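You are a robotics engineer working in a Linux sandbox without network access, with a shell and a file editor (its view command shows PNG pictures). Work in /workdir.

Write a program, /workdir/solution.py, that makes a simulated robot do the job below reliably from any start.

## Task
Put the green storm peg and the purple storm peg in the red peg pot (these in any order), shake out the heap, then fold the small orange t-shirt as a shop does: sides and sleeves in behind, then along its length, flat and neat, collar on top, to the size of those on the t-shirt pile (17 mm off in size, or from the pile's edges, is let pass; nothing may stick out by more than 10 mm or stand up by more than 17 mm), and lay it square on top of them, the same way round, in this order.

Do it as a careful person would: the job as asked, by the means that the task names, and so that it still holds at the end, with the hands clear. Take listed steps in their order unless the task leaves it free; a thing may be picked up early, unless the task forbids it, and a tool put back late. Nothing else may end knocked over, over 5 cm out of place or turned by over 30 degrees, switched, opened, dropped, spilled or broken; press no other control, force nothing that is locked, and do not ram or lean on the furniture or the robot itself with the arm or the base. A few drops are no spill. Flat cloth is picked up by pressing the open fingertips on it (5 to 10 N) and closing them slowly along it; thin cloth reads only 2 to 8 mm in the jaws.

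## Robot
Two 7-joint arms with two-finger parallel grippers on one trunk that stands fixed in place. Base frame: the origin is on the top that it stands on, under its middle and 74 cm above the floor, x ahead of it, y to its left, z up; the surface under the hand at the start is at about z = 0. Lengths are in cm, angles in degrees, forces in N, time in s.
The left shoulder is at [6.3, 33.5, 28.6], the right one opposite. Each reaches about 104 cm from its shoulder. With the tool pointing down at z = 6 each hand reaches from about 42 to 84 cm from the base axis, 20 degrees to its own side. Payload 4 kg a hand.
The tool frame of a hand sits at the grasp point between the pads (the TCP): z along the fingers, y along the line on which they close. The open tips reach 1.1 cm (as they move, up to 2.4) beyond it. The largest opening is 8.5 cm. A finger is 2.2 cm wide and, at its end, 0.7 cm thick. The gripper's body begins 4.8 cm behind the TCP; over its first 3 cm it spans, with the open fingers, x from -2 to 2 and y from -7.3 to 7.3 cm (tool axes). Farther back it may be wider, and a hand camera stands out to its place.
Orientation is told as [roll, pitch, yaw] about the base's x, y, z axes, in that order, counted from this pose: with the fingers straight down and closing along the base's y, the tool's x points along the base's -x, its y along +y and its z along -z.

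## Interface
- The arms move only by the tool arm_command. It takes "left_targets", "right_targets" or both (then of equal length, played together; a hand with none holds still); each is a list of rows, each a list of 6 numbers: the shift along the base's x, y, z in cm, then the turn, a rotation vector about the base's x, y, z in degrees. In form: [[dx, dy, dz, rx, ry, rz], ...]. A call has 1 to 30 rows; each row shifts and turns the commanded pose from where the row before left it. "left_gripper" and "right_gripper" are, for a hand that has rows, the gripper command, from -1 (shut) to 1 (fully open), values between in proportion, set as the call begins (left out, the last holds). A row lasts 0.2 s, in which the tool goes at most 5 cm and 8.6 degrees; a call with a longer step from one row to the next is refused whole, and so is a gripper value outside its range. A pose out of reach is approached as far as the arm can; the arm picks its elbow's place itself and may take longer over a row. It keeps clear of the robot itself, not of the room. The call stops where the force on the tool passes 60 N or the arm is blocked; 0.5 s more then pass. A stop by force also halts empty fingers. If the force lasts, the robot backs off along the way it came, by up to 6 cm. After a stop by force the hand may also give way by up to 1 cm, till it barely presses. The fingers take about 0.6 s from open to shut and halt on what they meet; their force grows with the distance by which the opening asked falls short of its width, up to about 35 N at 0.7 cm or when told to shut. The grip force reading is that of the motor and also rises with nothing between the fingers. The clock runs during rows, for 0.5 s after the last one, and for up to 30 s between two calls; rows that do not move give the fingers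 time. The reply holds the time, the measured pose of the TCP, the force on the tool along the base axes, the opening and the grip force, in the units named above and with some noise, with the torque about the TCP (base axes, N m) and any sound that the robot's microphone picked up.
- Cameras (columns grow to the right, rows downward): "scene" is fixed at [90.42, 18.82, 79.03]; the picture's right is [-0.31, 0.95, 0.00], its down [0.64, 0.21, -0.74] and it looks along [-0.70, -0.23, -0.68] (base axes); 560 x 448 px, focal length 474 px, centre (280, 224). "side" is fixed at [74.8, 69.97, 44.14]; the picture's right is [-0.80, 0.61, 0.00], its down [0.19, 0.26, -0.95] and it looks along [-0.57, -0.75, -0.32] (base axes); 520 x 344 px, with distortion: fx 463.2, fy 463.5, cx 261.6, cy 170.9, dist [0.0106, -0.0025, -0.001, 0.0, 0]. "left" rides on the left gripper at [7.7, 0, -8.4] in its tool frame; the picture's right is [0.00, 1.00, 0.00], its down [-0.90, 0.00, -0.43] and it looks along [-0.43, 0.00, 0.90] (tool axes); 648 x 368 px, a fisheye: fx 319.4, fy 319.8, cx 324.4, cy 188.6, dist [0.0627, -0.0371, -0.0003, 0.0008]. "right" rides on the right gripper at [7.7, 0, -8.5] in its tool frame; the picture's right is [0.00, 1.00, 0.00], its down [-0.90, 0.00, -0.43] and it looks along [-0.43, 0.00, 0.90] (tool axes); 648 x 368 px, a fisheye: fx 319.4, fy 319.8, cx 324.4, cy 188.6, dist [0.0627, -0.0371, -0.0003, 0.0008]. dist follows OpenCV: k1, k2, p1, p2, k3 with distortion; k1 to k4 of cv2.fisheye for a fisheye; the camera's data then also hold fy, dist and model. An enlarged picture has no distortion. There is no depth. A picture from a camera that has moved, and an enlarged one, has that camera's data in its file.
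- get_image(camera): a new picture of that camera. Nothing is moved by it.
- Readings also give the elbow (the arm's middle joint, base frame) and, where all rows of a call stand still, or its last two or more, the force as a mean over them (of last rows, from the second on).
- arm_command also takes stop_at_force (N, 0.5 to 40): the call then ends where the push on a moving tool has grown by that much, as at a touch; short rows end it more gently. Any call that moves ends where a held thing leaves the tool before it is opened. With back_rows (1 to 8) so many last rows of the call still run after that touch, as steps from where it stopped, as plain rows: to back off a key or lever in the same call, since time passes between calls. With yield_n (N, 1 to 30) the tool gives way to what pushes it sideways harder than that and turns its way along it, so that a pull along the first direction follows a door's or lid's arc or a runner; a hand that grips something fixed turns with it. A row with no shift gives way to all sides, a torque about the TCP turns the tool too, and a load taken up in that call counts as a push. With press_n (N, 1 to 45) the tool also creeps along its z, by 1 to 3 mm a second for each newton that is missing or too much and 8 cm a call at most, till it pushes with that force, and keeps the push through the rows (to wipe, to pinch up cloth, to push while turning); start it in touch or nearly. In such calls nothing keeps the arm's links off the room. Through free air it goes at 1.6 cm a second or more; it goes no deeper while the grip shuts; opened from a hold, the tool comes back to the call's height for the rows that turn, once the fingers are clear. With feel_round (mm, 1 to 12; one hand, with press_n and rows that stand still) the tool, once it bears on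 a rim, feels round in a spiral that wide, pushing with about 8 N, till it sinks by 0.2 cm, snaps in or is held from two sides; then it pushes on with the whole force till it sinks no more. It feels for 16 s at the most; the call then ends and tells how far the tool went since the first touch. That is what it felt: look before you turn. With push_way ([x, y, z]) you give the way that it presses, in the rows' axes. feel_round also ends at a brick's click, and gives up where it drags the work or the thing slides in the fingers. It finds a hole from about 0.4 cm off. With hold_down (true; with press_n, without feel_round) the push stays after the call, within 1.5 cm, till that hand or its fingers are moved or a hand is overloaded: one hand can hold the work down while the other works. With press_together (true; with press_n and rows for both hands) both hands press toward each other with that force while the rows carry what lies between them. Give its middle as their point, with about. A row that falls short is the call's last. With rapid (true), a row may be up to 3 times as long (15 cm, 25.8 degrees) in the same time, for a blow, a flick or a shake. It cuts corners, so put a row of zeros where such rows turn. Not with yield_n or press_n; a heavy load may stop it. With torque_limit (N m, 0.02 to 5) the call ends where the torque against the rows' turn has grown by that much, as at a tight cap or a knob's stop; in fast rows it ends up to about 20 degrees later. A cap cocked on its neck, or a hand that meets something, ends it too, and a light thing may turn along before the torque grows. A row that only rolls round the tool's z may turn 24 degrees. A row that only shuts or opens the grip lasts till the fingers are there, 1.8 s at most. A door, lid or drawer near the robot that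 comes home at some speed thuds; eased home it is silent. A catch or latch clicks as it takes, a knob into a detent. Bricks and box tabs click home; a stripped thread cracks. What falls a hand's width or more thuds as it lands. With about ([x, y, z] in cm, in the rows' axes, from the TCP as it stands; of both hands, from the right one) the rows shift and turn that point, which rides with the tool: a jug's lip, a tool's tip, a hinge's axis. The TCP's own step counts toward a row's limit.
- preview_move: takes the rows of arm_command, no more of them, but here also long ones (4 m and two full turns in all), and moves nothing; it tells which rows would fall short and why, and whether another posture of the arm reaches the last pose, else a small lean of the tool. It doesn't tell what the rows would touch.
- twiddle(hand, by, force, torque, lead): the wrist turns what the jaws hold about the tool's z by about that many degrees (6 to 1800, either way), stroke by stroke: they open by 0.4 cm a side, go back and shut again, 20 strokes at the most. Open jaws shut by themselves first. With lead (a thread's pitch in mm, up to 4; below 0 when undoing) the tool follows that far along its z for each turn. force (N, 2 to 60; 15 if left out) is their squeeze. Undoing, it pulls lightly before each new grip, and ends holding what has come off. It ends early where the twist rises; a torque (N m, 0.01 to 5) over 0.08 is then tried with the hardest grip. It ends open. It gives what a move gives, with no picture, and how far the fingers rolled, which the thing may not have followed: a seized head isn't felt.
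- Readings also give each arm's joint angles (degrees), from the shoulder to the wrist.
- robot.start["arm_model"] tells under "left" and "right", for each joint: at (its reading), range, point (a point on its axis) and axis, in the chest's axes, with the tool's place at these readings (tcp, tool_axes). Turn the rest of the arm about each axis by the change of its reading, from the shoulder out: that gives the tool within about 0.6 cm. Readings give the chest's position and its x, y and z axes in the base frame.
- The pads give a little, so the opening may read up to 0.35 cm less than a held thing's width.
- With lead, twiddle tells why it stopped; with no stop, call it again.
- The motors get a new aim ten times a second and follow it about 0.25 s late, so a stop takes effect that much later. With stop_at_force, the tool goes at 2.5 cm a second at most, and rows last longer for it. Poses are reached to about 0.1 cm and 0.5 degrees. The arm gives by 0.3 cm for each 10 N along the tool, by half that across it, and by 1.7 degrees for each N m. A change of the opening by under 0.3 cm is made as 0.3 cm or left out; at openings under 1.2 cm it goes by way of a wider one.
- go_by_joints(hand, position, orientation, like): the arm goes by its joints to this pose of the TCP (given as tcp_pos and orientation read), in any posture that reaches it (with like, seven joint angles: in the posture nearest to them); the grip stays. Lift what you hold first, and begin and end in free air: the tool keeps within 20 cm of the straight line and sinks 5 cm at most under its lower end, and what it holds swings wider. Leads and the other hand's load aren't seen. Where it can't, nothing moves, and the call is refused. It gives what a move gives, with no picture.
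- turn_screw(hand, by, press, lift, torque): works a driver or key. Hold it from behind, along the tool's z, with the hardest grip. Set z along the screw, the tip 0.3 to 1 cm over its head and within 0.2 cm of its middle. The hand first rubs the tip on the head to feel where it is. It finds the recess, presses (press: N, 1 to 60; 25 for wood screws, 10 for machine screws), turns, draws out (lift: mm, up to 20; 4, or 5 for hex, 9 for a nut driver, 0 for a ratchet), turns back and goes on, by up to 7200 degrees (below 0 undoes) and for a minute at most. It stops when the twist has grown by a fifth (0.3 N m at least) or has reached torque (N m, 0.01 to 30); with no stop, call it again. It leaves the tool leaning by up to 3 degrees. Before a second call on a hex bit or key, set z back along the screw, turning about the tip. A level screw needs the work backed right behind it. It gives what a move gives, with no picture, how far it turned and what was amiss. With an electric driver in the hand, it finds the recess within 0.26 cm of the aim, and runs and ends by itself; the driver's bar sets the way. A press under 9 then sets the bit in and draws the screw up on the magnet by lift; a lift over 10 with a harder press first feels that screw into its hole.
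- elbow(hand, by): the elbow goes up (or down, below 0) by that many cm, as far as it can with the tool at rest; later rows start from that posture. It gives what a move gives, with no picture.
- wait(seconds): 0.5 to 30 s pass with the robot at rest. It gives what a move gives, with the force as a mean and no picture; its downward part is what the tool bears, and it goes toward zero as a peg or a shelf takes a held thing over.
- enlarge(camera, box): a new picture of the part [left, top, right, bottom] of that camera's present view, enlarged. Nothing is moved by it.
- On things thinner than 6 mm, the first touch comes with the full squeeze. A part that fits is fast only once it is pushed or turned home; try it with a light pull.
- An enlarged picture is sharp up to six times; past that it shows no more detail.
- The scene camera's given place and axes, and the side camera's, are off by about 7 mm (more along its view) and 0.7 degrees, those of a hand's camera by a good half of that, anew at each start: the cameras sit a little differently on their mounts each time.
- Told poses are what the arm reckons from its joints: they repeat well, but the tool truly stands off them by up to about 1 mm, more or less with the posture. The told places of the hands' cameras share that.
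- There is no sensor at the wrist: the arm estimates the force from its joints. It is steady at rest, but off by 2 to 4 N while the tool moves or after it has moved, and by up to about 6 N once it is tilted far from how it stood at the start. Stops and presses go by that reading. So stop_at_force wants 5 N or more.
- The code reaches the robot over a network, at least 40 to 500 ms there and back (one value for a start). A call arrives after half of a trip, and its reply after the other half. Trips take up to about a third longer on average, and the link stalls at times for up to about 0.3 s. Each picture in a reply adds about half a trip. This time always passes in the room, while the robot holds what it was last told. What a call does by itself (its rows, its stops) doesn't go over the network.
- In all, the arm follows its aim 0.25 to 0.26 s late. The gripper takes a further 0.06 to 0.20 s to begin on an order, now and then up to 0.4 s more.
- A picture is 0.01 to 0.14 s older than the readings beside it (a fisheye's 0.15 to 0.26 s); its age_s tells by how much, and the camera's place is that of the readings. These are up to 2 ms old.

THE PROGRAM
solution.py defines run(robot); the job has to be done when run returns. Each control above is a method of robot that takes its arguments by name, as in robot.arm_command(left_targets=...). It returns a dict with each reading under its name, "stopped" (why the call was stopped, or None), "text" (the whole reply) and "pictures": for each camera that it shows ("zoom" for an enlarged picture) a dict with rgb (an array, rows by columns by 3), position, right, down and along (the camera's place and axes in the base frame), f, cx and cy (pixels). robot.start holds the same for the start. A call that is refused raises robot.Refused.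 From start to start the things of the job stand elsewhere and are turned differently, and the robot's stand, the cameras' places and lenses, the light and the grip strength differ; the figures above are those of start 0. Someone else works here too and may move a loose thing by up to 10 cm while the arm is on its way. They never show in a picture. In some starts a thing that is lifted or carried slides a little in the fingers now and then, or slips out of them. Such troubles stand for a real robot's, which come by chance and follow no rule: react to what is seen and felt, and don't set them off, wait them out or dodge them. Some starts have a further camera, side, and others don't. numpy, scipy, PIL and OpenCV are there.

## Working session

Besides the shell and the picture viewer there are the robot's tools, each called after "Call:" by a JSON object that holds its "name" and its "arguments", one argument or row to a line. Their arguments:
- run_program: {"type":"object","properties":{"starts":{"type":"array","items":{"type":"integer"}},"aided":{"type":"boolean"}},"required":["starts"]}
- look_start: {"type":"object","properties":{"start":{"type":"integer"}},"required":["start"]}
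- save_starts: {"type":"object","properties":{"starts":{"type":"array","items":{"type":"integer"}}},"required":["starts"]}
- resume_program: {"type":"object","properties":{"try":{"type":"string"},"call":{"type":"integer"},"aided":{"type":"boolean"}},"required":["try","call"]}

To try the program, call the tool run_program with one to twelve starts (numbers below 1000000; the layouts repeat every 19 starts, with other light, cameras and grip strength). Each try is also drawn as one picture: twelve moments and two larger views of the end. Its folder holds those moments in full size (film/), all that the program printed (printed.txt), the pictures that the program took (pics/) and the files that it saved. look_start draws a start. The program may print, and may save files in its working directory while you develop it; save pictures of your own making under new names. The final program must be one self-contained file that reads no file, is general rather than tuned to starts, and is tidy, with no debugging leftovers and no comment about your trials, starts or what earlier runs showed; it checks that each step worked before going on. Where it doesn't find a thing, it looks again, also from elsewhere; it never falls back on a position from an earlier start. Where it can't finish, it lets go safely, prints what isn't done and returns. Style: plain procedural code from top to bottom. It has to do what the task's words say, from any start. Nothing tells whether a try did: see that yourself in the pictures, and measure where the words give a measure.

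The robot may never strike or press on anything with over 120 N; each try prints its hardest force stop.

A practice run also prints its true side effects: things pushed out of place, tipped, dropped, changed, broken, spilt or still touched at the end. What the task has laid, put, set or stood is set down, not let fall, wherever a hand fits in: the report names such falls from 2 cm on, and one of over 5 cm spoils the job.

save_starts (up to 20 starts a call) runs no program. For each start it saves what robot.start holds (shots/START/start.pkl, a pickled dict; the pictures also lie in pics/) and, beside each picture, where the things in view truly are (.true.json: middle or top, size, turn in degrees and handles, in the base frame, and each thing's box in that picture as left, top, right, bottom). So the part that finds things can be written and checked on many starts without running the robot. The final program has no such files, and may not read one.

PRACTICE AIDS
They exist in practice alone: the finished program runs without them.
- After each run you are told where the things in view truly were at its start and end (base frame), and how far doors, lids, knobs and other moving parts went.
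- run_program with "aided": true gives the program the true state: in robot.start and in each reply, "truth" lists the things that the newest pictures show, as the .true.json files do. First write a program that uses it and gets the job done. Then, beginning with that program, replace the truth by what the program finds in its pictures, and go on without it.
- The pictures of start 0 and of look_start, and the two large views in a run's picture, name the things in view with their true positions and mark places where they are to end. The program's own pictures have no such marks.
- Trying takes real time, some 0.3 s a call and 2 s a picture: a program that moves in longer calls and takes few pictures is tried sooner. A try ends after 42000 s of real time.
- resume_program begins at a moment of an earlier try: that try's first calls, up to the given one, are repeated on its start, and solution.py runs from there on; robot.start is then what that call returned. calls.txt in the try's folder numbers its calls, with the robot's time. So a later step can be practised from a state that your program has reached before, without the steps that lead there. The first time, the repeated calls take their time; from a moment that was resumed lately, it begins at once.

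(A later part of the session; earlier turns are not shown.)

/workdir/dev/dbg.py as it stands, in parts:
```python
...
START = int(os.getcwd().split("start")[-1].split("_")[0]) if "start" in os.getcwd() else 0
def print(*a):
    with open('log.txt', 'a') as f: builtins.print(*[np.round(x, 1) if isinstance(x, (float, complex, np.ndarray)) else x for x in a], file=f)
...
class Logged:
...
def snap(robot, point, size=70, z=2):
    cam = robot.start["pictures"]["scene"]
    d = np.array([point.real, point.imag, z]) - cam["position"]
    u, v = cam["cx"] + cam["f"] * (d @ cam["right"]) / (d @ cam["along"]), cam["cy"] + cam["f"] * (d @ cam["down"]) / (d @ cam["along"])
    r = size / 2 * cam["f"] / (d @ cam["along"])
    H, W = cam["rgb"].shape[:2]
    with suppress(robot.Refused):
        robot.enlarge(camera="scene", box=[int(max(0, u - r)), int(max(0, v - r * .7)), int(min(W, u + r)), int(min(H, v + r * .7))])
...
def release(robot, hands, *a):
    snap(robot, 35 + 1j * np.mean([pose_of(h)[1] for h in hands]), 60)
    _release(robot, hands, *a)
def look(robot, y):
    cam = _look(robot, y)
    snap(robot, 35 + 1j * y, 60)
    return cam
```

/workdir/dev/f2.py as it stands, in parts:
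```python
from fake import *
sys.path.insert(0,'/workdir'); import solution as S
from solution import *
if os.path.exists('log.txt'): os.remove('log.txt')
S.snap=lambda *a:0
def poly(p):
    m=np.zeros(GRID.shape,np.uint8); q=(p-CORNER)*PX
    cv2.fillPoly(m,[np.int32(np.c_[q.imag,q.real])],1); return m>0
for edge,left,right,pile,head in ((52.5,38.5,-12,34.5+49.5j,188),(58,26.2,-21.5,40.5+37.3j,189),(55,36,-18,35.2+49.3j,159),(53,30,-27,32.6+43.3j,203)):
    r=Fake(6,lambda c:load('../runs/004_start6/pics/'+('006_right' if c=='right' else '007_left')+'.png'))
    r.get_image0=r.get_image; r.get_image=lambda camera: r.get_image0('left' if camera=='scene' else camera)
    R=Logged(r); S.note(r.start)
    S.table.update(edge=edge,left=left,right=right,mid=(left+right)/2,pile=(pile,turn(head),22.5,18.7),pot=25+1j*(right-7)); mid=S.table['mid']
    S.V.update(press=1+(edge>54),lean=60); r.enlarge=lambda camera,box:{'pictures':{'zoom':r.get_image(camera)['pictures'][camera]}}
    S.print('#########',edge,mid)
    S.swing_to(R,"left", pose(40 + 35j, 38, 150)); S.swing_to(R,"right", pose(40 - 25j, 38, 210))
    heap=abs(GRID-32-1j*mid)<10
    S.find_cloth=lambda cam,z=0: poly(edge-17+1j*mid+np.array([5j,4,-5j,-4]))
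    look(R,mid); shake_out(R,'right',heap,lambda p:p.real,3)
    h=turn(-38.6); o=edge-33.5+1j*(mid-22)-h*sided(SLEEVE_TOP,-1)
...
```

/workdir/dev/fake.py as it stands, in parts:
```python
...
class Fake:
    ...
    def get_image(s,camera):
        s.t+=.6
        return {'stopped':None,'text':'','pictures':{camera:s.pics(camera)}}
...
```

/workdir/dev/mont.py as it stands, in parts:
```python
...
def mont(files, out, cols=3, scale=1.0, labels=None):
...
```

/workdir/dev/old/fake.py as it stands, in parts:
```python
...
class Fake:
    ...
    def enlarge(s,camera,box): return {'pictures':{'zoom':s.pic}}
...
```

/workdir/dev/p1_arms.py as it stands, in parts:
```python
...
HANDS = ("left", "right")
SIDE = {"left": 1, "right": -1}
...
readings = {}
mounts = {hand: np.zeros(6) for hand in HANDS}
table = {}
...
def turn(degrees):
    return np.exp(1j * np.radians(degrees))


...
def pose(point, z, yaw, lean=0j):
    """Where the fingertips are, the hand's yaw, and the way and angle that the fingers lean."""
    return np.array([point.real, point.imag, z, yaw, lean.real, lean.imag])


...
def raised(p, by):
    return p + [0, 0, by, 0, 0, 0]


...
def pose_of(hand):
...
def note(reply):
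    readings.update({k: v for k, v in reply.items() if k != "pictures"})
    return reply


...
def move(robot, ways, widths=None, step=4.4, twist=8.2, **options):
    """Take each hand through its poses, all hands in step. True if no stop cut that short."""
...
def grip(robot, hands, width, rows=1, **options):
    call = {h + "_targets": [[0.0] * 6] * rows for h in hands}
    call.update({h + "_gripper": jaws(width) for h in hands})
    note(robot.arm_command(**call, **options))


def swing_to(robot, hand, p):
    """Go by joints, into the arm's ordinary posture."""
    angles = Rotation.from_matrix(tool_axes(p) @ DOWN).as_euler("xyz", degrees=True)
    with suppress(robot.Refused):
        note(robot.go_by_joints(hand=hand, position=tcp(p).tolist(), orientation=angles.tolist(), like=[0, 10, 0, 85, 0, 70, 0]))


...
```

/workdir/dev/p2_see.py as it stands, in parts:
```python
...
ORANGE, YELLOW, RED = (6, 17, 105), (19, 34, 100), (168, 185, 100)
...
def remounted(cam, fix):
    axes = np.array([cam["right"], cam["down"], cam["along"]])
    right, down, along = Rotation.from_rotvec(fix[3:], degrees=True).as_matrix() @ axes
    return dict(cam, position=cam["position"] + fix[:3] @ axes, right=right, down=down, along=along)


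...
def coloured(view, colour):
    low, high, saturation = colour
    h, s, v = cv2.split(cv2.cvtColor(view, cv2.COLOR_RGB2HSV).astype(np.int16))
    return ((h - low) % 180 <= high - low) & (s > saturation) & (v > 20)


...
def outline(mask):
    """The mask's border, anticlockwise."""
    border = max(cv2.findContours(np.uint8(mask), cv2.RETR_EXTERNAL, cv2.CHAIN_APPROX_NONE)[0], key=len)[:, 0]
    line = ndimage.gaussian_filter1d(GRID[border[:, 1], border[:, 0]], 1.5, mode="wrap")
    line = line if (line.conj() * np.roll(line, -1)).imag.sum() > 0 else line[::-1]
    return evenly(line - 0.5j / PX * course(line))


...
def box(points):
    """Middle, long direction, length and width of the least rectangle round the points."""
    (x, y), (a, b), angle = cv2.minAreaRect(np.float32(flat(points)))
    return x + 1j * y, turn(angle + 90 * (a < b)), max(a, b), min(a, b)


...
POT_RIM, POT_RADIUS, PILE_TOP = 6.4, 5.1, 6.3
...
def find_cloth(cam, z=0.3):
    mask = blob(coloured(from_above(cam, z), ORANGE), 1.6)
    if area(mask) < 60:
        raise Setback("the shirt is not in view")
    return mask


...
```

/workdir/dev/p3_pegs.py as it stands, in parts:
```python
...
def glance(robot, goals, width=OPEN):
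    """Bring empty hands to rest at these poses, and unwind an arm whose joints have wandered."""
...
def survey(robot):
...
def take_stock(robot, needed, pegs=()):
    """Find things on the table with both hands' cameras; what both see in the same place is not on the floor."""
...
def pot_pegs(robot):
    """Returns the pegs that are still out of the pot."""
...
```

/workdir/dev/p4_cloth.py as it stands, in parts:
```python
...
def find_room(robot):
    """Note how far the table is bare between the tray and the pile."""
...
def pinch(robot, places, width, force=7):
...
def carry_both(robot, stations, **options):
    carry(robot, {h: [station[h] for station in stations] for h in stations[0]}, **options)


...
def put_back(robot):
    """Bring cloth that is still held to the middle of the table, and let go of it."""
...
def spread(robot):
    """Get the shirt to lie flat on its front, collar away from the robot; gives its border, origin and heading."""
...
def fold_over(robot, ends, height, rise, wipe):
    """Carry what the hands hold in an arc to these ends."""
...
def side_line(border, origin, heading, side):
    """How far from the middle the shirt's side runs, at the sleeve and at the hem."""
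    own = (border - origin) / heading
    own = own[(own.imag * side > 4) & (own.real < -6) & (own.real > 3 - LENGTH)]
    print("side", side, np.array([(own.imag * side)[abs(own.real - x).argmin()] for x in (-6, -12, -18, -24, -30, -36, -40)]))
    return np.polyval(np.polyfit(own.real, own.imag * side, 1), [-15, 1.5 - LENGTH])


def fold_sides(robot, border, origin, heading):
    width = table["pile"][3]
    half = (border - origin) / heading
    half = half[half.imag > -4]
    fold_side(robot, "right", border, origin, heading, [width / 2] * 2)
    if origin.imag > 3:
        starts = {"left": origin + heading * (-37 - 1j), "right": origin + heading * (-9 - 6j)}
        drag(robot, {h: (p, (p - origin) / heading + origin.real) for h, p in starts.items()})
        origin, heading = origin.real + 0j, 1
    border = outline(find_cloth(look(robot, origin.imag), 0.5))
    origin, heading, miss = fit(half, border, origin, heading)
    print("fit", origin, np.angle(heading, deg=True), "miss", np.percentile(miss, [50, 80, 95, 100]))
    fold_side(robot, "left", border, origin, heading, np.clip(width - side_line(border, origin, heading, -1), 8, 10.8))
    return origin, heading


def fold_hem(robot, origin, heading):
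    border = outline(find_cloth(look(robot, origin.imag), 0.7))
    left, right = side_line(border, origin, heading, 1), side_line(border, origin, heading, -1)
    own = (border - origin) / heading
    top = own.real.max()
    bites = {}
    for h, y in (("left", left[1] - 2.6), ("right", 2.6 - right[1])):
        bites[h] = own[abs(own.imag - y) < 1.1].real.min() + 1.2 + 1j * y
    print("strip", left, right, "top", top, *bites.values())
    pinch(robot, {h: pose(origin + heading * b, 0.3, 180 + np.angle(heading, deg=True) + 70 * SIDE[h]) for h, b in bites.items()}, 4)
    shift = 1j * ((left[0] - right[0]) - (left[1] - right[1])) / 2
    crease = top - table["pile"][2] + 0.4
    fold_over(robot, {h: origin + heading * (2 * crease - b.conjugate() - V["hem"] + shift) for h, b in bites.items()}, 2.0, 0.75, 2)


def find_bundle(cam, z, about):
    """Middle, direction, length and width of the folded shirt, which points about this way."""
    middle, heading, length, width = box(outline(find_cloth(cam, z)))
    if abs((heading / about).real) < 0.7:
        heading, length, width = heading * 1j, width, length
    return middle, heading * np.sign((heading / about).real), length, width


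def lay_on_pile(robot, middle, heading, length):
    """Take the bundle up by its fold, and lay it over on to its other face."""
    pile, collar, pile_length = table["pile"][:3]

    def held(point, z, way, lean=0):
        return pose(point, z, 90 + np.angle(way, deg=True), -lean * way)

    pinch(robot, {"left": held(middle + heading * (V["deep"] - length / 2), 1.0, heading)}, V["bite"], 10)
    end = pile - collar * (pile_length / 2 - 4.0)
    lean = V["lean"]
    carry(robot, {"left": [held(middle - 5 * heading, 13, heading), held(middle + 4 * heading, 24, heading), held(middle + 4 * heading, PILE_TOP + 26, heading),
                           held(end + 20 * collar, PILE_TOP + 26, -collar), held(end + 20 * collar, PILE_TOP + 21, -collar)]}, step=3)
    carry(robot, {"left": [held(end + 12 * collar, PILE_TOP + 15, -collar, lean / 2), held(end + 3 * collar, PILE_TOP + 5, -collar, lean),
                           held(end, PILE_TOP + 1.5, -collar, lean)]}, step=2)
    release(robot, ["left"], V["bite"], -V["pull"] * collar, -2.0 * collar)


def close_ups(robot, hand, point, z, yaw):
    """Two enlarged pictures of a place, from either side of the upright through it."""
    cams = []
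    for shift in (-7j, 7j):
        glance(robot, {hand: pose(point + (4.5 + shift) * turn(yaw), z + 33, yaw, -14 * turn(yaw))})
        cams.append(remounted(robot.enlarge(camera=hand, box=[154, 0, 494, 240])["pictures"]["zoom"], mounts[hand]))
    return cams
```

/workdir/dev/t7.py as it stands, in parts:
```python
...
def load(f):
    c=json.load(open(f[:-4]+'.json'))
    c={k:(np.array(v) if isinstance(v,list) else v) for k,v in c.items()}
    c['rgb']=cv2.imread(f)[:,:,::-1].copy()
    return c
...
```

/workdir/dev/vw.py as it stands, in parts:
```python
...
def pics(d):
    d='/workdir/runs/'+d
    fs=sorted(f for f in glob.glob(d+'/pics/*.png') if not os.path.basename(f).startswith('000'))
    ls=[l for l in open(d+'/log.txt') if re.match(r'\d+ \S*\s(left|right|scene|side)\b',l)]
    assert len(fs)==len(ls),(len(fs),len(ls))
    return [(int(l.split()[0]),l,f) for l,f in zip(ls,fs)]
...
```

View /workdir/v/a.png

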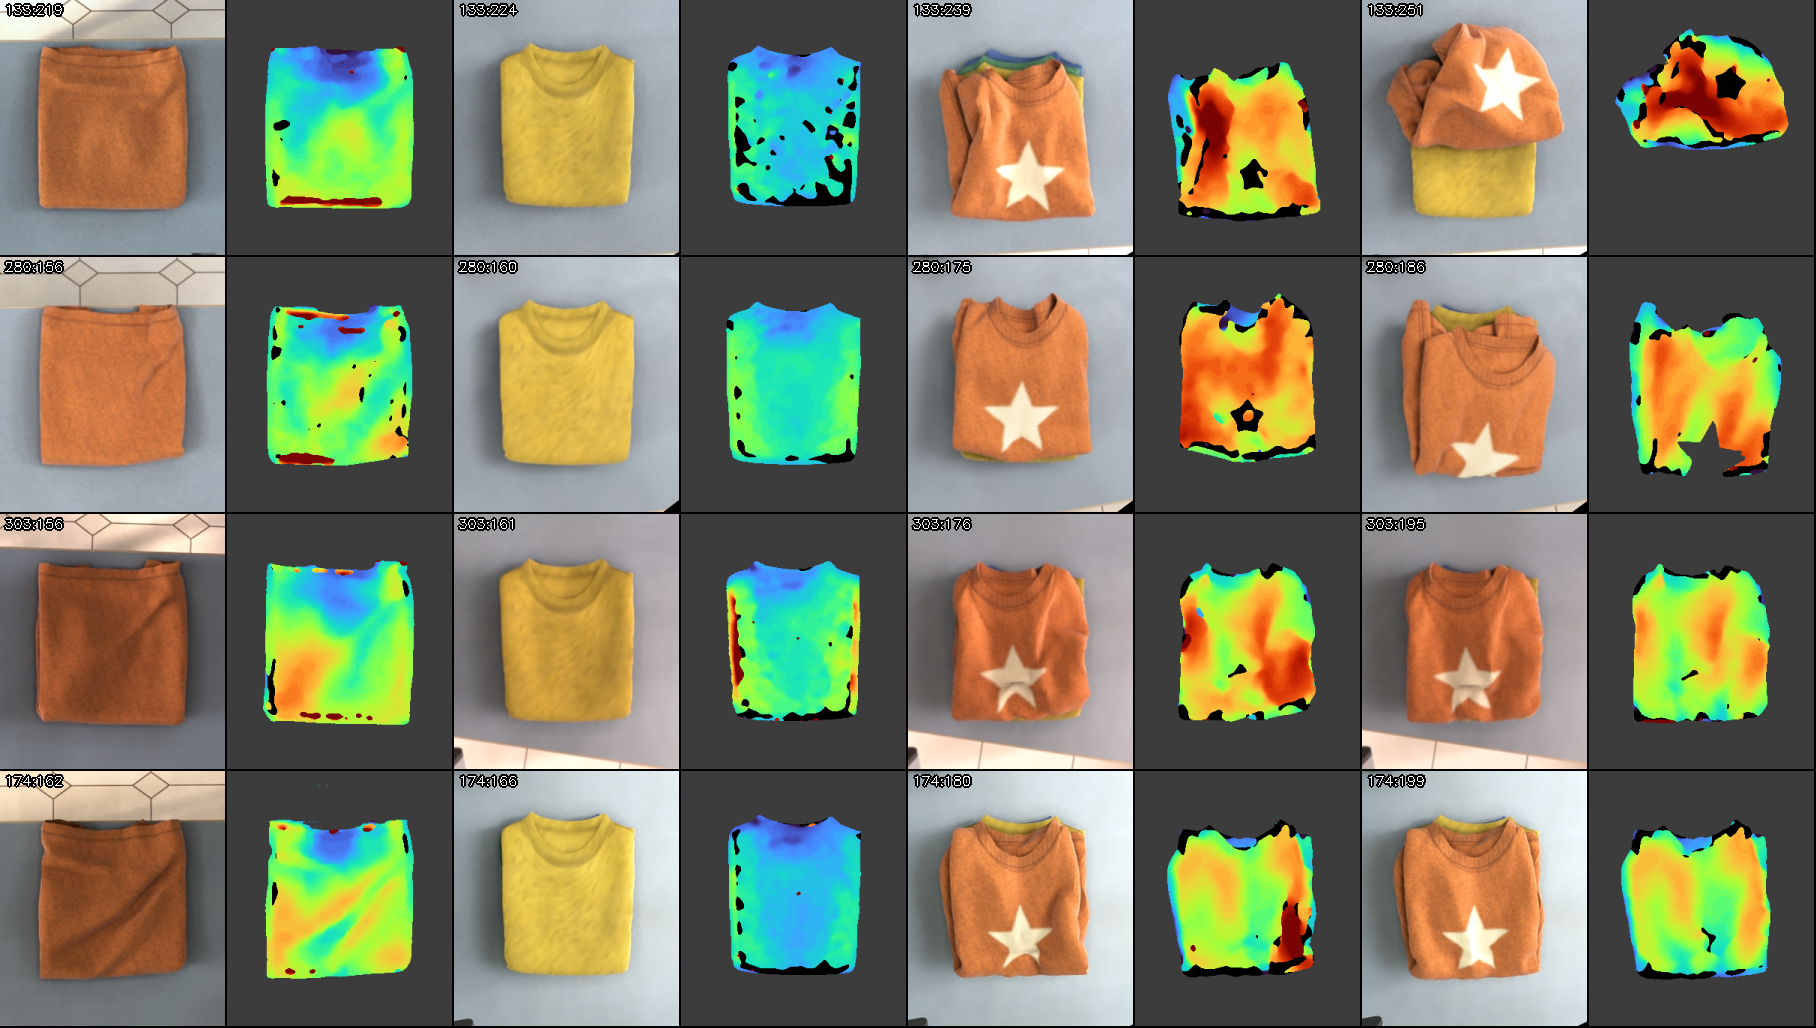

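```bash
cd /workdir/dev; grep -h -E "^side" ../runs/011_start{133,153,174,195,216,237}/log.txt | awk 'NR%3!=1'; python3 - <<'E'
f='p4_cloth.py'
s=open(f).read()
a=s.index('def fold_hem(')
s=s[:a]+'''def find_bundle(cam, z, about):
    """Middle, direction, length and width of the folded shirt, which points about this way."""
    middle, heading, length, width = box(outline(find_cloth(cam, z)))
    if abs((heading / about).real) < 0.7:
        heading, length, width = heading * 1j, width, length
    return middle, heading * np.sign((heading / about).real), length, width


def fold_hem(robot, y):
    cam = look(robot, y)
    middle, heading, length, _ = find_bundle(cam, 0.7, 1)
    origin, border = middle + heading * length / 2, outline(find_cloth(cam, 0.7))
    left, right = side_line(border, origin, heading, 1), side_line(border, origin, heading, -1)
    own = (border - origin) / heading
    bites = {}
    for h, y in (("left", left[1] - 2.6), ("right", 2.6 - right[1])):
        bites[h] = own[abs(own.imag - y) < 1.1].real.min() + 1.2 + 1j * y
    print("strip", left, right, "length", length, *bites.values())
    pinch(robot, {h: pose(origin + heading * b, 0.3, 180 + np.angle(heading, deg=True) + 70 * SIDE[h]) for h, b in bites.items()}, 4)
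    shift = ((left[0] - right[0]) - (left[1] - right[1])) / 2
    fold_over(robot, {h: origin + heading * (-V["hem"] + 1j * (b.imag + shift)) for h, b in bites.items()}, 2.0, 0.75, 2)


def lay_on_pile(robot, middle, heading, length, width):
    """Take the bundle up by the corners of its open end, and lay it over on to its other face."""
    pile, collar = table["pile"][:2]
    leans = {"left": 0, "right": 15j}

    def held(point, z, way):
        return {h: pose(point + 1j * SIDE[h] * (width / 2 - V["inset"]) * way, z, 270 + np.angle(way, deg=True), leans[h] * way) for h in HANDS}

    start = middle + heading * (length / 2 - V["deep"])
    pinch(robot, held(start, 1.0, heading), V["bite"], V["force"])
    hang = length - V["deep"] - V["bite"] / 2
    carry_both(robot, [held(start - 3 * heading, 9, heading), held(start - 12 * heading, hang, heading), held(start - 12 * heading, PILE_TOP + hang + 5, heading)], step=3)
    snap(robot, start - 12 * heading, 45, 20)
    end = pile + collar * (hang - length / 2 + V["past"])
    far = end - collar * (hang + V["early"])
    carry_both(robot, [held(far, PILE_TOP + hang + 5, -collar), held(far, PILE_TOP + hang + 0.5, -collar)], step=3)
    snap(robot, pile, 50, 14)
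    carry_both(robot, [held(end - 10 * collar, PILE_TOP + 12.5, -collar), held(end - 3 * collar, PILE_TOP + 5, -collar), held(end, PILE_TOP + V["low"], -collar)], step=2)
    release(robot, HANDS, V["open"], V["brush"] * collar, 2 * collar)


def close_ups(robot, hand, point, heading, z, yaw):
    """Two enlarged pictures of a place, from above two opposite corners."""
    cams = []
    for shift in (heading * (4 + 4j), heading * (-4 - 4j)):
        glance(robot, {hand: pose(point + 4.5 * turn(yaw) + shift, z + 33, yaw, -14 * turn(yaw) - 1.7 * shift)})
        cams.append(remounted(robot.enlarge(camera=hand, box=[209, 3, 439, 233])["pictures"]["zoom"], mounts[hand]))
    return cams
'''
s=s.replace('''    width = table["pile"][3]
''','''    width = table["pile"][3] - V["narrow"]
''').replace('''side_line(border, origin, heading, -1), 8, 10.8))
    return origin, heading''','''side_line(border, origin, heading, -1), 7.5, 10.5))
    return origin.imag''')
open(f,'w').write(s)
open('r_all.py','w').write('''

BASE = dict(attempts=5, shoulders=0, slacks=(2.3j - 0.7, 1.6j), narrow=0.9, wipe=2.5, hem=7, inset=2.4, deep=3, bite=5, force=10, past=0, early=0, low=1.8, open=3, brush=2.5)
V = dict(BASE, **VARIANTS[START // 19 % len(VARIANTS)])


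def finish(robot, y):
    fold_hem(robot, y)
    take_stock(robot, ("pile",))
    bundle = find_bundle(look(robot, y), 1.5, 1)
    print("folded", bundle[0], np.angle(bundle[1], deg=True), *bundle[2:], "pile", table["pile"][0], np.angle(table["pile"][1], deg=True), *table["pile"][2:])
    close_ups(robot, "right", *bundle[:2], 2, 180)
    glance(robot, {"right": pose(44 - 12j, 30, 230), "left": pose(44 + 20j, 30, 230)})
    lay_on_pile(robot, *bundle)
    pile, collar = table["pile"][:2]
    move(robot, {h: [raised(pose_of(h), 8)] for h in HANDS})
    glance(robot, {"right": pose(44 - 0j, 35, 230)})
    close_ups(robot, "left", pile, collar, 8, 290)
    yaw = np.angle(-collar, deg=True) + 270
    for place in (-6.5 - 6j, -6.5 + 6j, 3 + 6j, 3 - 6j, -2):
        p = pose(pile + collar * place, PILE_TOP + 2, yaw)
        move(robot, {"left": [raised(p, 7), raised(p, 7), p]}, {"left": 5}, step=[4.4, 4.4, 2])
        grip(robot, ["left"], 5, 3, press_n=10)
        move(robot, {"left": [raised(p, 7)]}, step=2) or move(robot, {"left": [raised(p, 7)]}, step=2)
    close_ups(robot, "left", pile, collar, 8, 290)


def run(robot):
    robot = Logged(robot)
    note(robot.start)
    print(V)
    try:
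        if readings["time_s"] > 5:
            st = [l for l in open(f"/workdir/runs/{RESUMED}_start{START}/log.txt") if l.startswith("STATE")][0]
            i = st.index("} {'left'")
            table.update(eval(st[6:i + 1])); mounts.update({h: np.array(m) for h, m in eval(st[i + 2:]).items()})
            print(st.strip())
            return finish(robot, 0)
        survey(robot)
        print("left out", pot_pegs(robot))
        find_room(robot)
        print("STATE", repr(table), repr({h: m.round(3).tolist() for h, m in mounts.items()}))
        finish(robot, fold_sides(robot, *spread(robot)))
    except Setback as trouble:
        print("SETBACK", trouble)
        put_back(robot)
''')
open('var.py','w').write('RESUMED = "011"\nVARIANTS = [dict()]\n')
open('f3.py','w').write('''from fake import *
sys.path.insert(0,'/workdir'); import solution as S
from solution import *
import re
if os.path.exists('log.txt'): os.remove('log.txt')
S.snap=lambda *a:0
seen={}
for f in glob.glob('/workdir/runs/01*/log.txt'):
    m=re.search(r'folded \\((\\S+)\\) .*pile \\((\\S+)\\) (\\S+)',open(f).read())
    if m: seen[int(re.search(r'start(\\d+)',f)[1])%19]=m.groups()
for k,(b,p,h) in sorted(seen.items()):
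    r=Fake(6,lambda c:load('../runs/004_start6/pics/'+('006_right' if c=='right' else '007_left')+'.png'))
    r.enlarge=lambda camera,box:{'pictures':{'zoom':r.get_image(camera)['pictures'][camera]}}
    R=Logged(r); S.note(r.start); S.table.update(edge=55,mid=5,pile=(complex(p),turn(float(h)),22.5,18.7))
    S.print('#####',k,p,h)
    S.swing_to(R,"left", pose(40 + 35j, 38, 150)); S.swing_to(R,"right", pose(40 - 25j, 38, 210))
    S.fold_hem=S.take_stock=lambda *a:0; S.find_bundle=lambda *a:(complex(b),1+0j,22.5,18.8)
    S.finish(R,0)
''')
E
./mk.sh p1_arms.py p2_see.py p3_pegs.py p4_cloth.py dbg.py var.py r_all.py; timeout 550 python3 f3.py; grep -E '####|short|lay_on_pile/carry_both' log.txt | sed 's/ F\[0,0,0\]//g; s/finish.lay_on_pile.carry_both.carry.//; s/ real [0-9]*//' | awk '/####/{n=0} {n++} n!=2' | cut -c1-230
```

```text
side 1 [8.5 8.9 9.3 9.5 9.7 9.8 9.8]
side -1 [9.1 9.1 9.2 9.5 9.3 9.2 9. ]
side 1 [ 9.5  9.6  9.6 10.  10.3 10.6 10.7]
side -1 [8.7 8.7 8.5 8.5 8.4 8.2 7.8]
side 1 [ 8.6  8.8  9.2  9.6 10.  10.4 10.4]
side -1 [9.4 9.4 9.  8.6 8.4 8.2 8. ]
side 1 [ 8.5  9.2  9.4  9.9 10.5 10.8 10.8]
side -1 [9.7 9.8 9.6 9.3 9.1 8.8 8.8]
side 1 [ 9.2  9.8  9.7  9.9  9.9 10.  10. ]
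side -1 [9.  9.  8.8 8.7 8.7 8.6 8.2]
side 1 [7.3 7.9 8.3 8.6 9.1 9.4 9.3]
side -1 [10.7 11.1 10.7 10.2  9.7  9.3  9.1]
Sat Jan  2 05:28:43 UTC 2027
##### 0 37.3+46.8j 176.6
15 lay_on_pile/carry_both/carry/move t 34.4   L[48.9,53.1,23.8,266.6,0,0.0] w0.3 q[-11,25,21,84,-9,73,-53] R[48.1,39.1,23.8,266.6,9.5,29.7] w0.3 q[49,60,-34,30,25,63,22]
16 lay_on_pile/carry_both/carry/move t 37.9   L[32,54.1,8.1,266.6,-0,0.0] w0.3 q[-24,23,20,124,-14,35,-33] R[31.1,40.2,8.1,266.6,0.9,15.0] w0.3 q[62,68,-30,35,25,66,9]
##### 1 33.9+48.8j -149.4
15 lay_on_pile/carry_both/carry/move t 35.0   L[40,60.6,23.8,300.6,0,0.0] w0.3 q[-15,22,34,92,-13,71,-69] R[47.1,48.5,23.8,300.6,9,45.9] w0.3 q[49,66,-42,32,27,44,56]
16 lay_on_pile/carry_both/carry/move t 38.5   L[25.4,51.9,8.1,300.6,-0,0.0] w0.3 q[-19,18,31,136,-18,30,-56] R[32.5,39.8,8.1,300.6,-6.3,16.7] w0.3 q[57,72,-38,29,25,71,48]
##### 2 35.7+49.1j 160.6
15 lay_on_pile/carry_both/carry/move t 34.4   L[48.6,52,23.8,250.6,0,0.0] w0.3 q[-10,24,21,86,-9,72,-38] R[44,38.8,23.8,250.6,10.6,24.8] w0.3 q[55,58,-27,31,23,67,2]
16 lay_on_pile/carry_both/carry/move t 37.9   L[32.6,57.6,8.1,250.6,-0,0.0] w0.3 q[-28,25,20,120,-14,37,-13] R[27.9,44.4,8.1,250.6,6.1,18.0] w0.3 q[69,69,-23,33,25,62,-12]
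##### 3 28.6+48.5j -177.1
15 lay_on_pile/carry_both/carry/move t 34.4   L[39.5,56.1,23.8,272.9,0,0.0] w0.3 q[-9,17,34,97,-10,69,-47] R[40.2,42.1,23.8,272.9,5.9,29.5] w0.3 q[55,59,-32,32,22,63,23]
16 lay_on_pile/carry_both/carry/move t 37.9   L[22.5,55.2,8.1,272.9,-0,0.0] w0.3 q[-28,18,32,135,-19,31,-18] R[23.2,41.2,8.1,272.9,-0.8,15.0] w0.3 q[67,65,-28,40,24,63,9]
##### 5 40+42.4j -175.4
15 lay_on_pile/carry_both/carry/move t 34.2   L[50.7,50.3,23.8,274.6,0,0.0] w0.3 q[-8,26,21,83,-9,73,-65] R[51.8,36.3,23.8,274.6,8.7,30.0] w0.3 q[44,60,-36,30,23,64,35]
16 lay_on_pile/carry_both/carry/move t 37.7   L[33.7,48.9,8.1,274.6,-0,0.0] w0.3 q[-15,21,19,127,-13,33,-51] R[34.8,35,8.1,274.6,-1.2,15.0] w0.3 q[53,63,-32,47,24,61,20]
##### 7 31.4+50.6j 174.8
15 lay_on_pile/carry_both/carry/move t 34.4   L[43.2,56.6,23.8,264.8,0,0.0] w0.3 q[-12,21,30,91,-11,71,-42] R[42,42.6,23.8,264.8,8.7,30.3] w0.3 q[55,59,-29,31,22,61,15]
16 lay_on_pile/carry_both/carry/move t 37.9   L[26.3,58.1,8.1,264.8,-0,0.0] w0.3 q[-30,22,28,127,-18,35,-14] R[25,44.1,8.1,264.8,1.8,16.9] w0.3 q[69,69,-25,31,23,65,3]
##### 8 30.5+53.2j -146.9
15 lay_on_pile/carry_both/carry/move t 35.2   L[36.1,65.2,23.8,303.1,0,0.0] w0.3 q[-19,23,40,91,-15,72,-61] R[43.7,53.5,23.8,303.1,9,52.0] w0.3 q[52,68,-41,32,27,36,56]
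16 lay_on_pile/carry_both/carry/move t 38.7   L[21.9,55.9,8.1,303.1,-0,0.0] w0.3 q[-26,19,37,134,-22,32,-43] R[29.5,44.2,8.1,303.1,-5.3,22.1] w0.3 q[60,72,-38,32,25,62,48]
##### 9 32.4+51.1j -148.6
15 lay_on_pile/carry_both/carry/move t 35.2   L[38.4,62.9,23.8,301.4,0,0.0] w0.3 q[-16,23,39,91,-15,71,-64] R[45.6,51,23.8,301.4,9.3,49.0] w0.3 q[51,66,-38,32,23,39,57]
16 lay_on_pile/carry_both/carry/move t 38.7   L[23.8,54.1,8.1,301.4,-0,0.0] w0.3 q[-22,19,35,135,-21,31,-48] R[31.1,42.1,8.1,301.4,-5.6,19.4] w0.3 q[59,71,-35,30,22,66,49]
##### 11 36+43.1j 176.7
15 lay_on_pile/carry_both/carry/move t 34.0   L[47.6,49.4,23.8,266.7,0,0.0] w0.3 q[-7,22,22,89,-8,71,-57] R[46.8,35.5,23.8,266.7,6.5,24.4] w0.3 q[48,59,-33,30,23,70,23]
16 lay_on_pile/carry_both/carry/move t 37.5   L[30.7,50.4,8.1,266.7,-0,0.0] w0.3 q[-19,20,21,130,-13,32,-37] R[29.9,36.4,8.1,266.7,0.9,15.0] w0.3 q[58,61,-29,51,25,58,5]
##### 12 36.2+42.5j -175.0
15 lay_on_pile/carry_both/carry/move t 34.0   L[46.8,50.5,23.8,275,0,0.0] w0.3 q[-7,21,23,90,-9,70,-63] R[48,36.5,23.8,275,6.5,27.8] w0.3 q[46,59,-37,31,25,67,32]
16 lay_on_pile/carry_both/carry/move t 37.5   L[29.9,49,8.1,275,-0,0.0] w0.3 q[-17,18,22,133,-13,31,-46] R[31.1,35,8.1,275,-1.3,14.9] w0.3 q[54,61,-34,52,27,59,15]
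##### 13 28.8+50.2j 161.6
15 lay_on_pile/carry_both/carry/move t 34.2   L[41.7,53.3,23.8,251.6,0,0.0] w0.3 q[-8,17,29,96,-9,68,-33] R[37.3,40,23.8,251.6,8.3,22.5] w0.3 q[60,57,-26,31,23,70,-2]
16 lay_on_pile/carry_both/carry/move t 37.7   L[25.6,58.7,8.1,251.6,-0,0.0] w0.3 q[-31,22,28,127,-18,35,1] R[21.1,45.4,8.1,251.6,5.3,17.2] w0.3 q[75,68,-22,33,26,64,-16]
##### 14 31.6+41.5j 169.1
15 lay_on_pile/carry_both/carry/move t 34.0   L[44,46.2,23.8,259.1,0,0.0] w0.3 q[-1,16,23,98,-7,68,-53] R[41.3,32.5,23.8,259.1,3.8,16.5] w0.3 q[52,56,-29,32,21,78,12]
16 lay_on_pile/carry_both/carry/move t 37.5   L[27.3,49.5,8.1,259.1,-0,0.0] w0.3 q[-18,17,24,136,-14,30,-26] R[24.6,35.7,8.1,259.1,2.8,14.7] w0.3 q[64,57,-25,60,25,53,-9]
##### 16 34.7+50.9j -173.8
15 lay_on_pile/carry_both/carry/move t 34.8   L[45.1,59.1,23.8,276.2,0,0.0] w0.3 q[-16,25,28,85,-12,73,-51] R[46.6,45.2,23.8,276.2,10.4,38.0] w0.3 q[51,62,-34,31,24,52,30]
16 lay_on_pile/carry_both/carry/move t 38.3   L[28.2,57.2,8.1,276.2,-0,0.0] w0.3 q[-28,23,26,126,-17,35,-30] R[29.7,43.3,8.1,276.2,-0.4,18.7] w0.3 q[63,70,-31,31,24,65,19]
##### 17 29.1+47.1j 174.0
15 lay_on_pile/carry_both/carry/move t 34.2   L[41,52.9,23.8,264,0,0.0] w0.3 q[-7,16,30,98,-9,68,-45] R[39.6,39,23.8,264,5.8,24.0] w0.3 q[55,57,-30,32,22,69,14]
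16 lay_on_pile/carry_both/carry/move t 37.7   L[24.1,54.7,8.1,264,-0,0.0] w0.3 q[-27,19,29,134,-18,31,-14] R[22.6,40.7,8.1,264,1.5,14.9] w0.3 q[68,63,-26,44,24,61,-3]
##### 18 40.6+37.1j -171.3
15 lay_on_pile/carry_both/carry/move t 33.8   L[50.7,45.7,23.8,278.7,0,0.0] w0.3 q[-2,24,20,86,-9,72,-75] R[52.8,31.9,23.8,278.7,5.9,26.2] w0.3 q[41,60,-38,30,24,70,41]
16 lay_on_pile/carry_both/carry/move t 37.3   L[33.9,43.1,8.1,278.7,-0,0.0] w0.3 q[-6,19,18,131,-11,31,-66] R[36,29.3,8.1,278.7,-2.3,14.8] w0.3 q[45,58,-35,61,25,55,24]
```

Call:
{"name": "resume_program", "arguments": {
  "try": "011_start237",
  "call": 146,
  "aided": true
}}

```text
start 237: the program crashed; ended at 272 s after 2 calls; force stops 0; side effects: none; picture: runs/012_start237/film.png
truly, at the start (base frame, cm): green storm peg middle [41.4, -28.4, 1.2], turned -91.0 degrees; red peg pot middle [25.2, -26.3, 3.4], turned 173.0 degrees; purple storm peg middle [35.4, -27.6, 1.2], turned -105.0 degrees; small orange t-shirt middle [29.2, 3.1, 3.0], its own corners (two of the hem, then the upper outer ends) [[30.0, -3.9, 0.2], [29.4, 1.6, 0.1], [39.4, 6.8, 0.1], [21.7, -2.8, 0.1]], the middle of its top edge [31.9, 11.8, 0.4], 20% lying open; peg tray middle [31.9, -27.2, 0.6], turned 83.0 degrees
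truly, at the end (base frame, cm): green storm peg middle [25.2, -26.7, 1.6], turned -162.0 degrees; red peg pot middle [25.3, -26.6, 3.4], turned 172.0 degrees; purple storm peg middle [25.5, -26.7, 3.2], turned -160.0 degrees; small orange t-shirt middle [33.2, -1.3, 0.8], its own corners (two of the hem, then the upper outer ends) [[11.8, -3.5, 1.2], [11.1, 2.1, 1.7], [41.5, -3.4, 4.9], [39.1, -2.7, 0.5]], the middle of its top edge [53.1, -0.7, 0.2], 52% lying open; folded yellow t-shirt middle [32.3, 51.1, 5.2], turned 120.0 degrees
Traceback (most recent call last):
  File "solution.py", line 1015, in run
    return finish(robot, 0)
  File "solution.py", line 985, in finish
    fold_hem(robot, y)
    ~~~~~~~~^^^^^^^^^^
  File "solution.py", line 890, in fold_hem
    cam = look(robot, y)
  File "solution.py", line 974, in look
    snap(robot, 35 + 1j * y, 60)
    ~~~~^^^^^^^^^^^^^^^^^^^^^^^^
  File "solution.py", line 961, in snap
    cam = robot.start["pictures"]["scene"]
          ~~~~~~~~~~~~~~~~~~~~~~~^^^^^^^^^
KeyError: 'scene'
```

```bash
cd /workdir/dev; python3 - <<'E'
s=open('dbg.py').read()
s=s.replace('''    cam = robot.start["pictures"]["scene"]
''','''    if "scene" not in robot.start["pictures"]:
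        robot.start["pictures"]["scene"] = robot.get_image(camera="scene")["pictures"]["scene"]
    cam = robot.start["pictures"]["scene"]
''')
open('dbg.py','w').write(s)
E
./mk.sh p1_arms.py p2_see.py p3_pegs.py p4_cloth.py dbg.py var.py r_all.py; python3 - <<'E'
from vw import *
ims=[];lab=[]
for d in sorted(os.path.basename(p) for p in glob.glob('/workdir/runs/011*')):
    for n,l,f in pics(d):
        if 'fold_hem/look/snap' in l:
            im=cv2.imread(f); m=coloured(np.ascontiguousarray(im[...,::-1]),ORANGE); m=ndimage.binary_opening(m,iterations=4); r,c=np.array(np.nonzero(m)).mean(1).astype(int)
            r=np.clip(r,160,im.shape[0]-160);c=np.clip(c,190,im.shape[1]-190)
            ims.append(im[r-160:r+160,c-190:c+190]); lab.append(f'{d[9:]}:{n} '+' '.join(re.findall(r'top [\d.]+',l)))
mont(ims,'/workdir/v/a.png',5,1,lab)
E
```

```text
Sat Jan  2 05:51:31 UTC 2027
```

View /workdir/v/a.png

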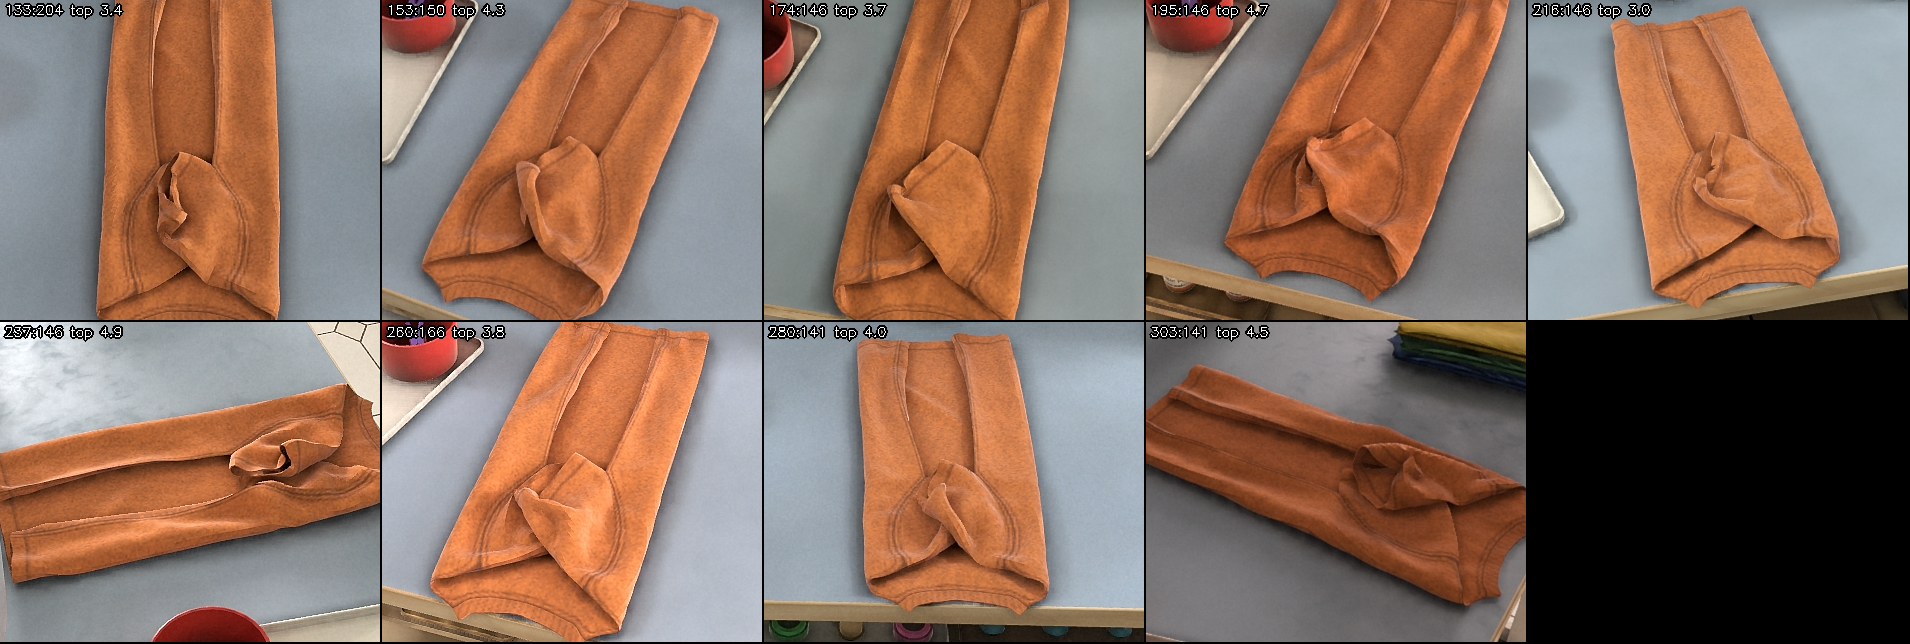

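Call:
{"name": "resume_program", "arguments": {
  "try": "011_start237",
  "call": 146,
  "aided": true
}}

```text
start 237: the program ran to its end; ended at 399 s after 62 calls; force stops 0; side effects: none; picture: runs/013_start237/film.png
truly, at the start (base frame, cm): green storm peg middle [41.4, -28.4, 1.2], turned -91.0 degrees; red peg pot middle [25.2, -26.3, 3.4], turned 173.0 degrees; purple storm peg middle [35.4, -27.6, 1.2], turned -105.0 degrees; small orange t-shirt middle [29.2, 3.1, 3.0], its own corners (two of the hem, then the upper outer ends) [[30.0, -3.9, 0.2], [29.4, 1.6, 0.1], [39.4, 6.8, 0.1], [21.7, -2.8, 0.1]], the middle of its top edge [31.9, 11.8, 0.4], 20% lying open; peg tray middle [31.9, -27.2, 0.6], turned 83.0 degrees
truly, at the end (base frame, cm): green storm peg middle [25.2, -26.7, 1.6], turned -162.0 degrees; red peg pot middle [25.3, -26.6, 3.4], turned 172.0 degrees; purple storm peg middle [25.5, -26.7, 3.2], turned -160.0 degrees; small orange t-shirt middle [33.8, 52.2, 7.4], its own corners (two of the hem, then the upper outer ends) [[25.8, 41.9, 8.1], [22.9, 50.8, 8.1], [36.7, 51.1, 6.7], [37.4, 53.6, 7.8]], the middle of its top edge [26.0, 49.1, 8.1], 30% lying open; folded yellow t-shirt middle [32.3, 51.1, 5.2], turned 120.0 degrees; folded green t-shirt middle [32.9, 51.3, 3.1], turned 121.0 degrees; folded blue t-shirt middle [31.7, 51.8, 1.0], turned 118.0 degrees
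```

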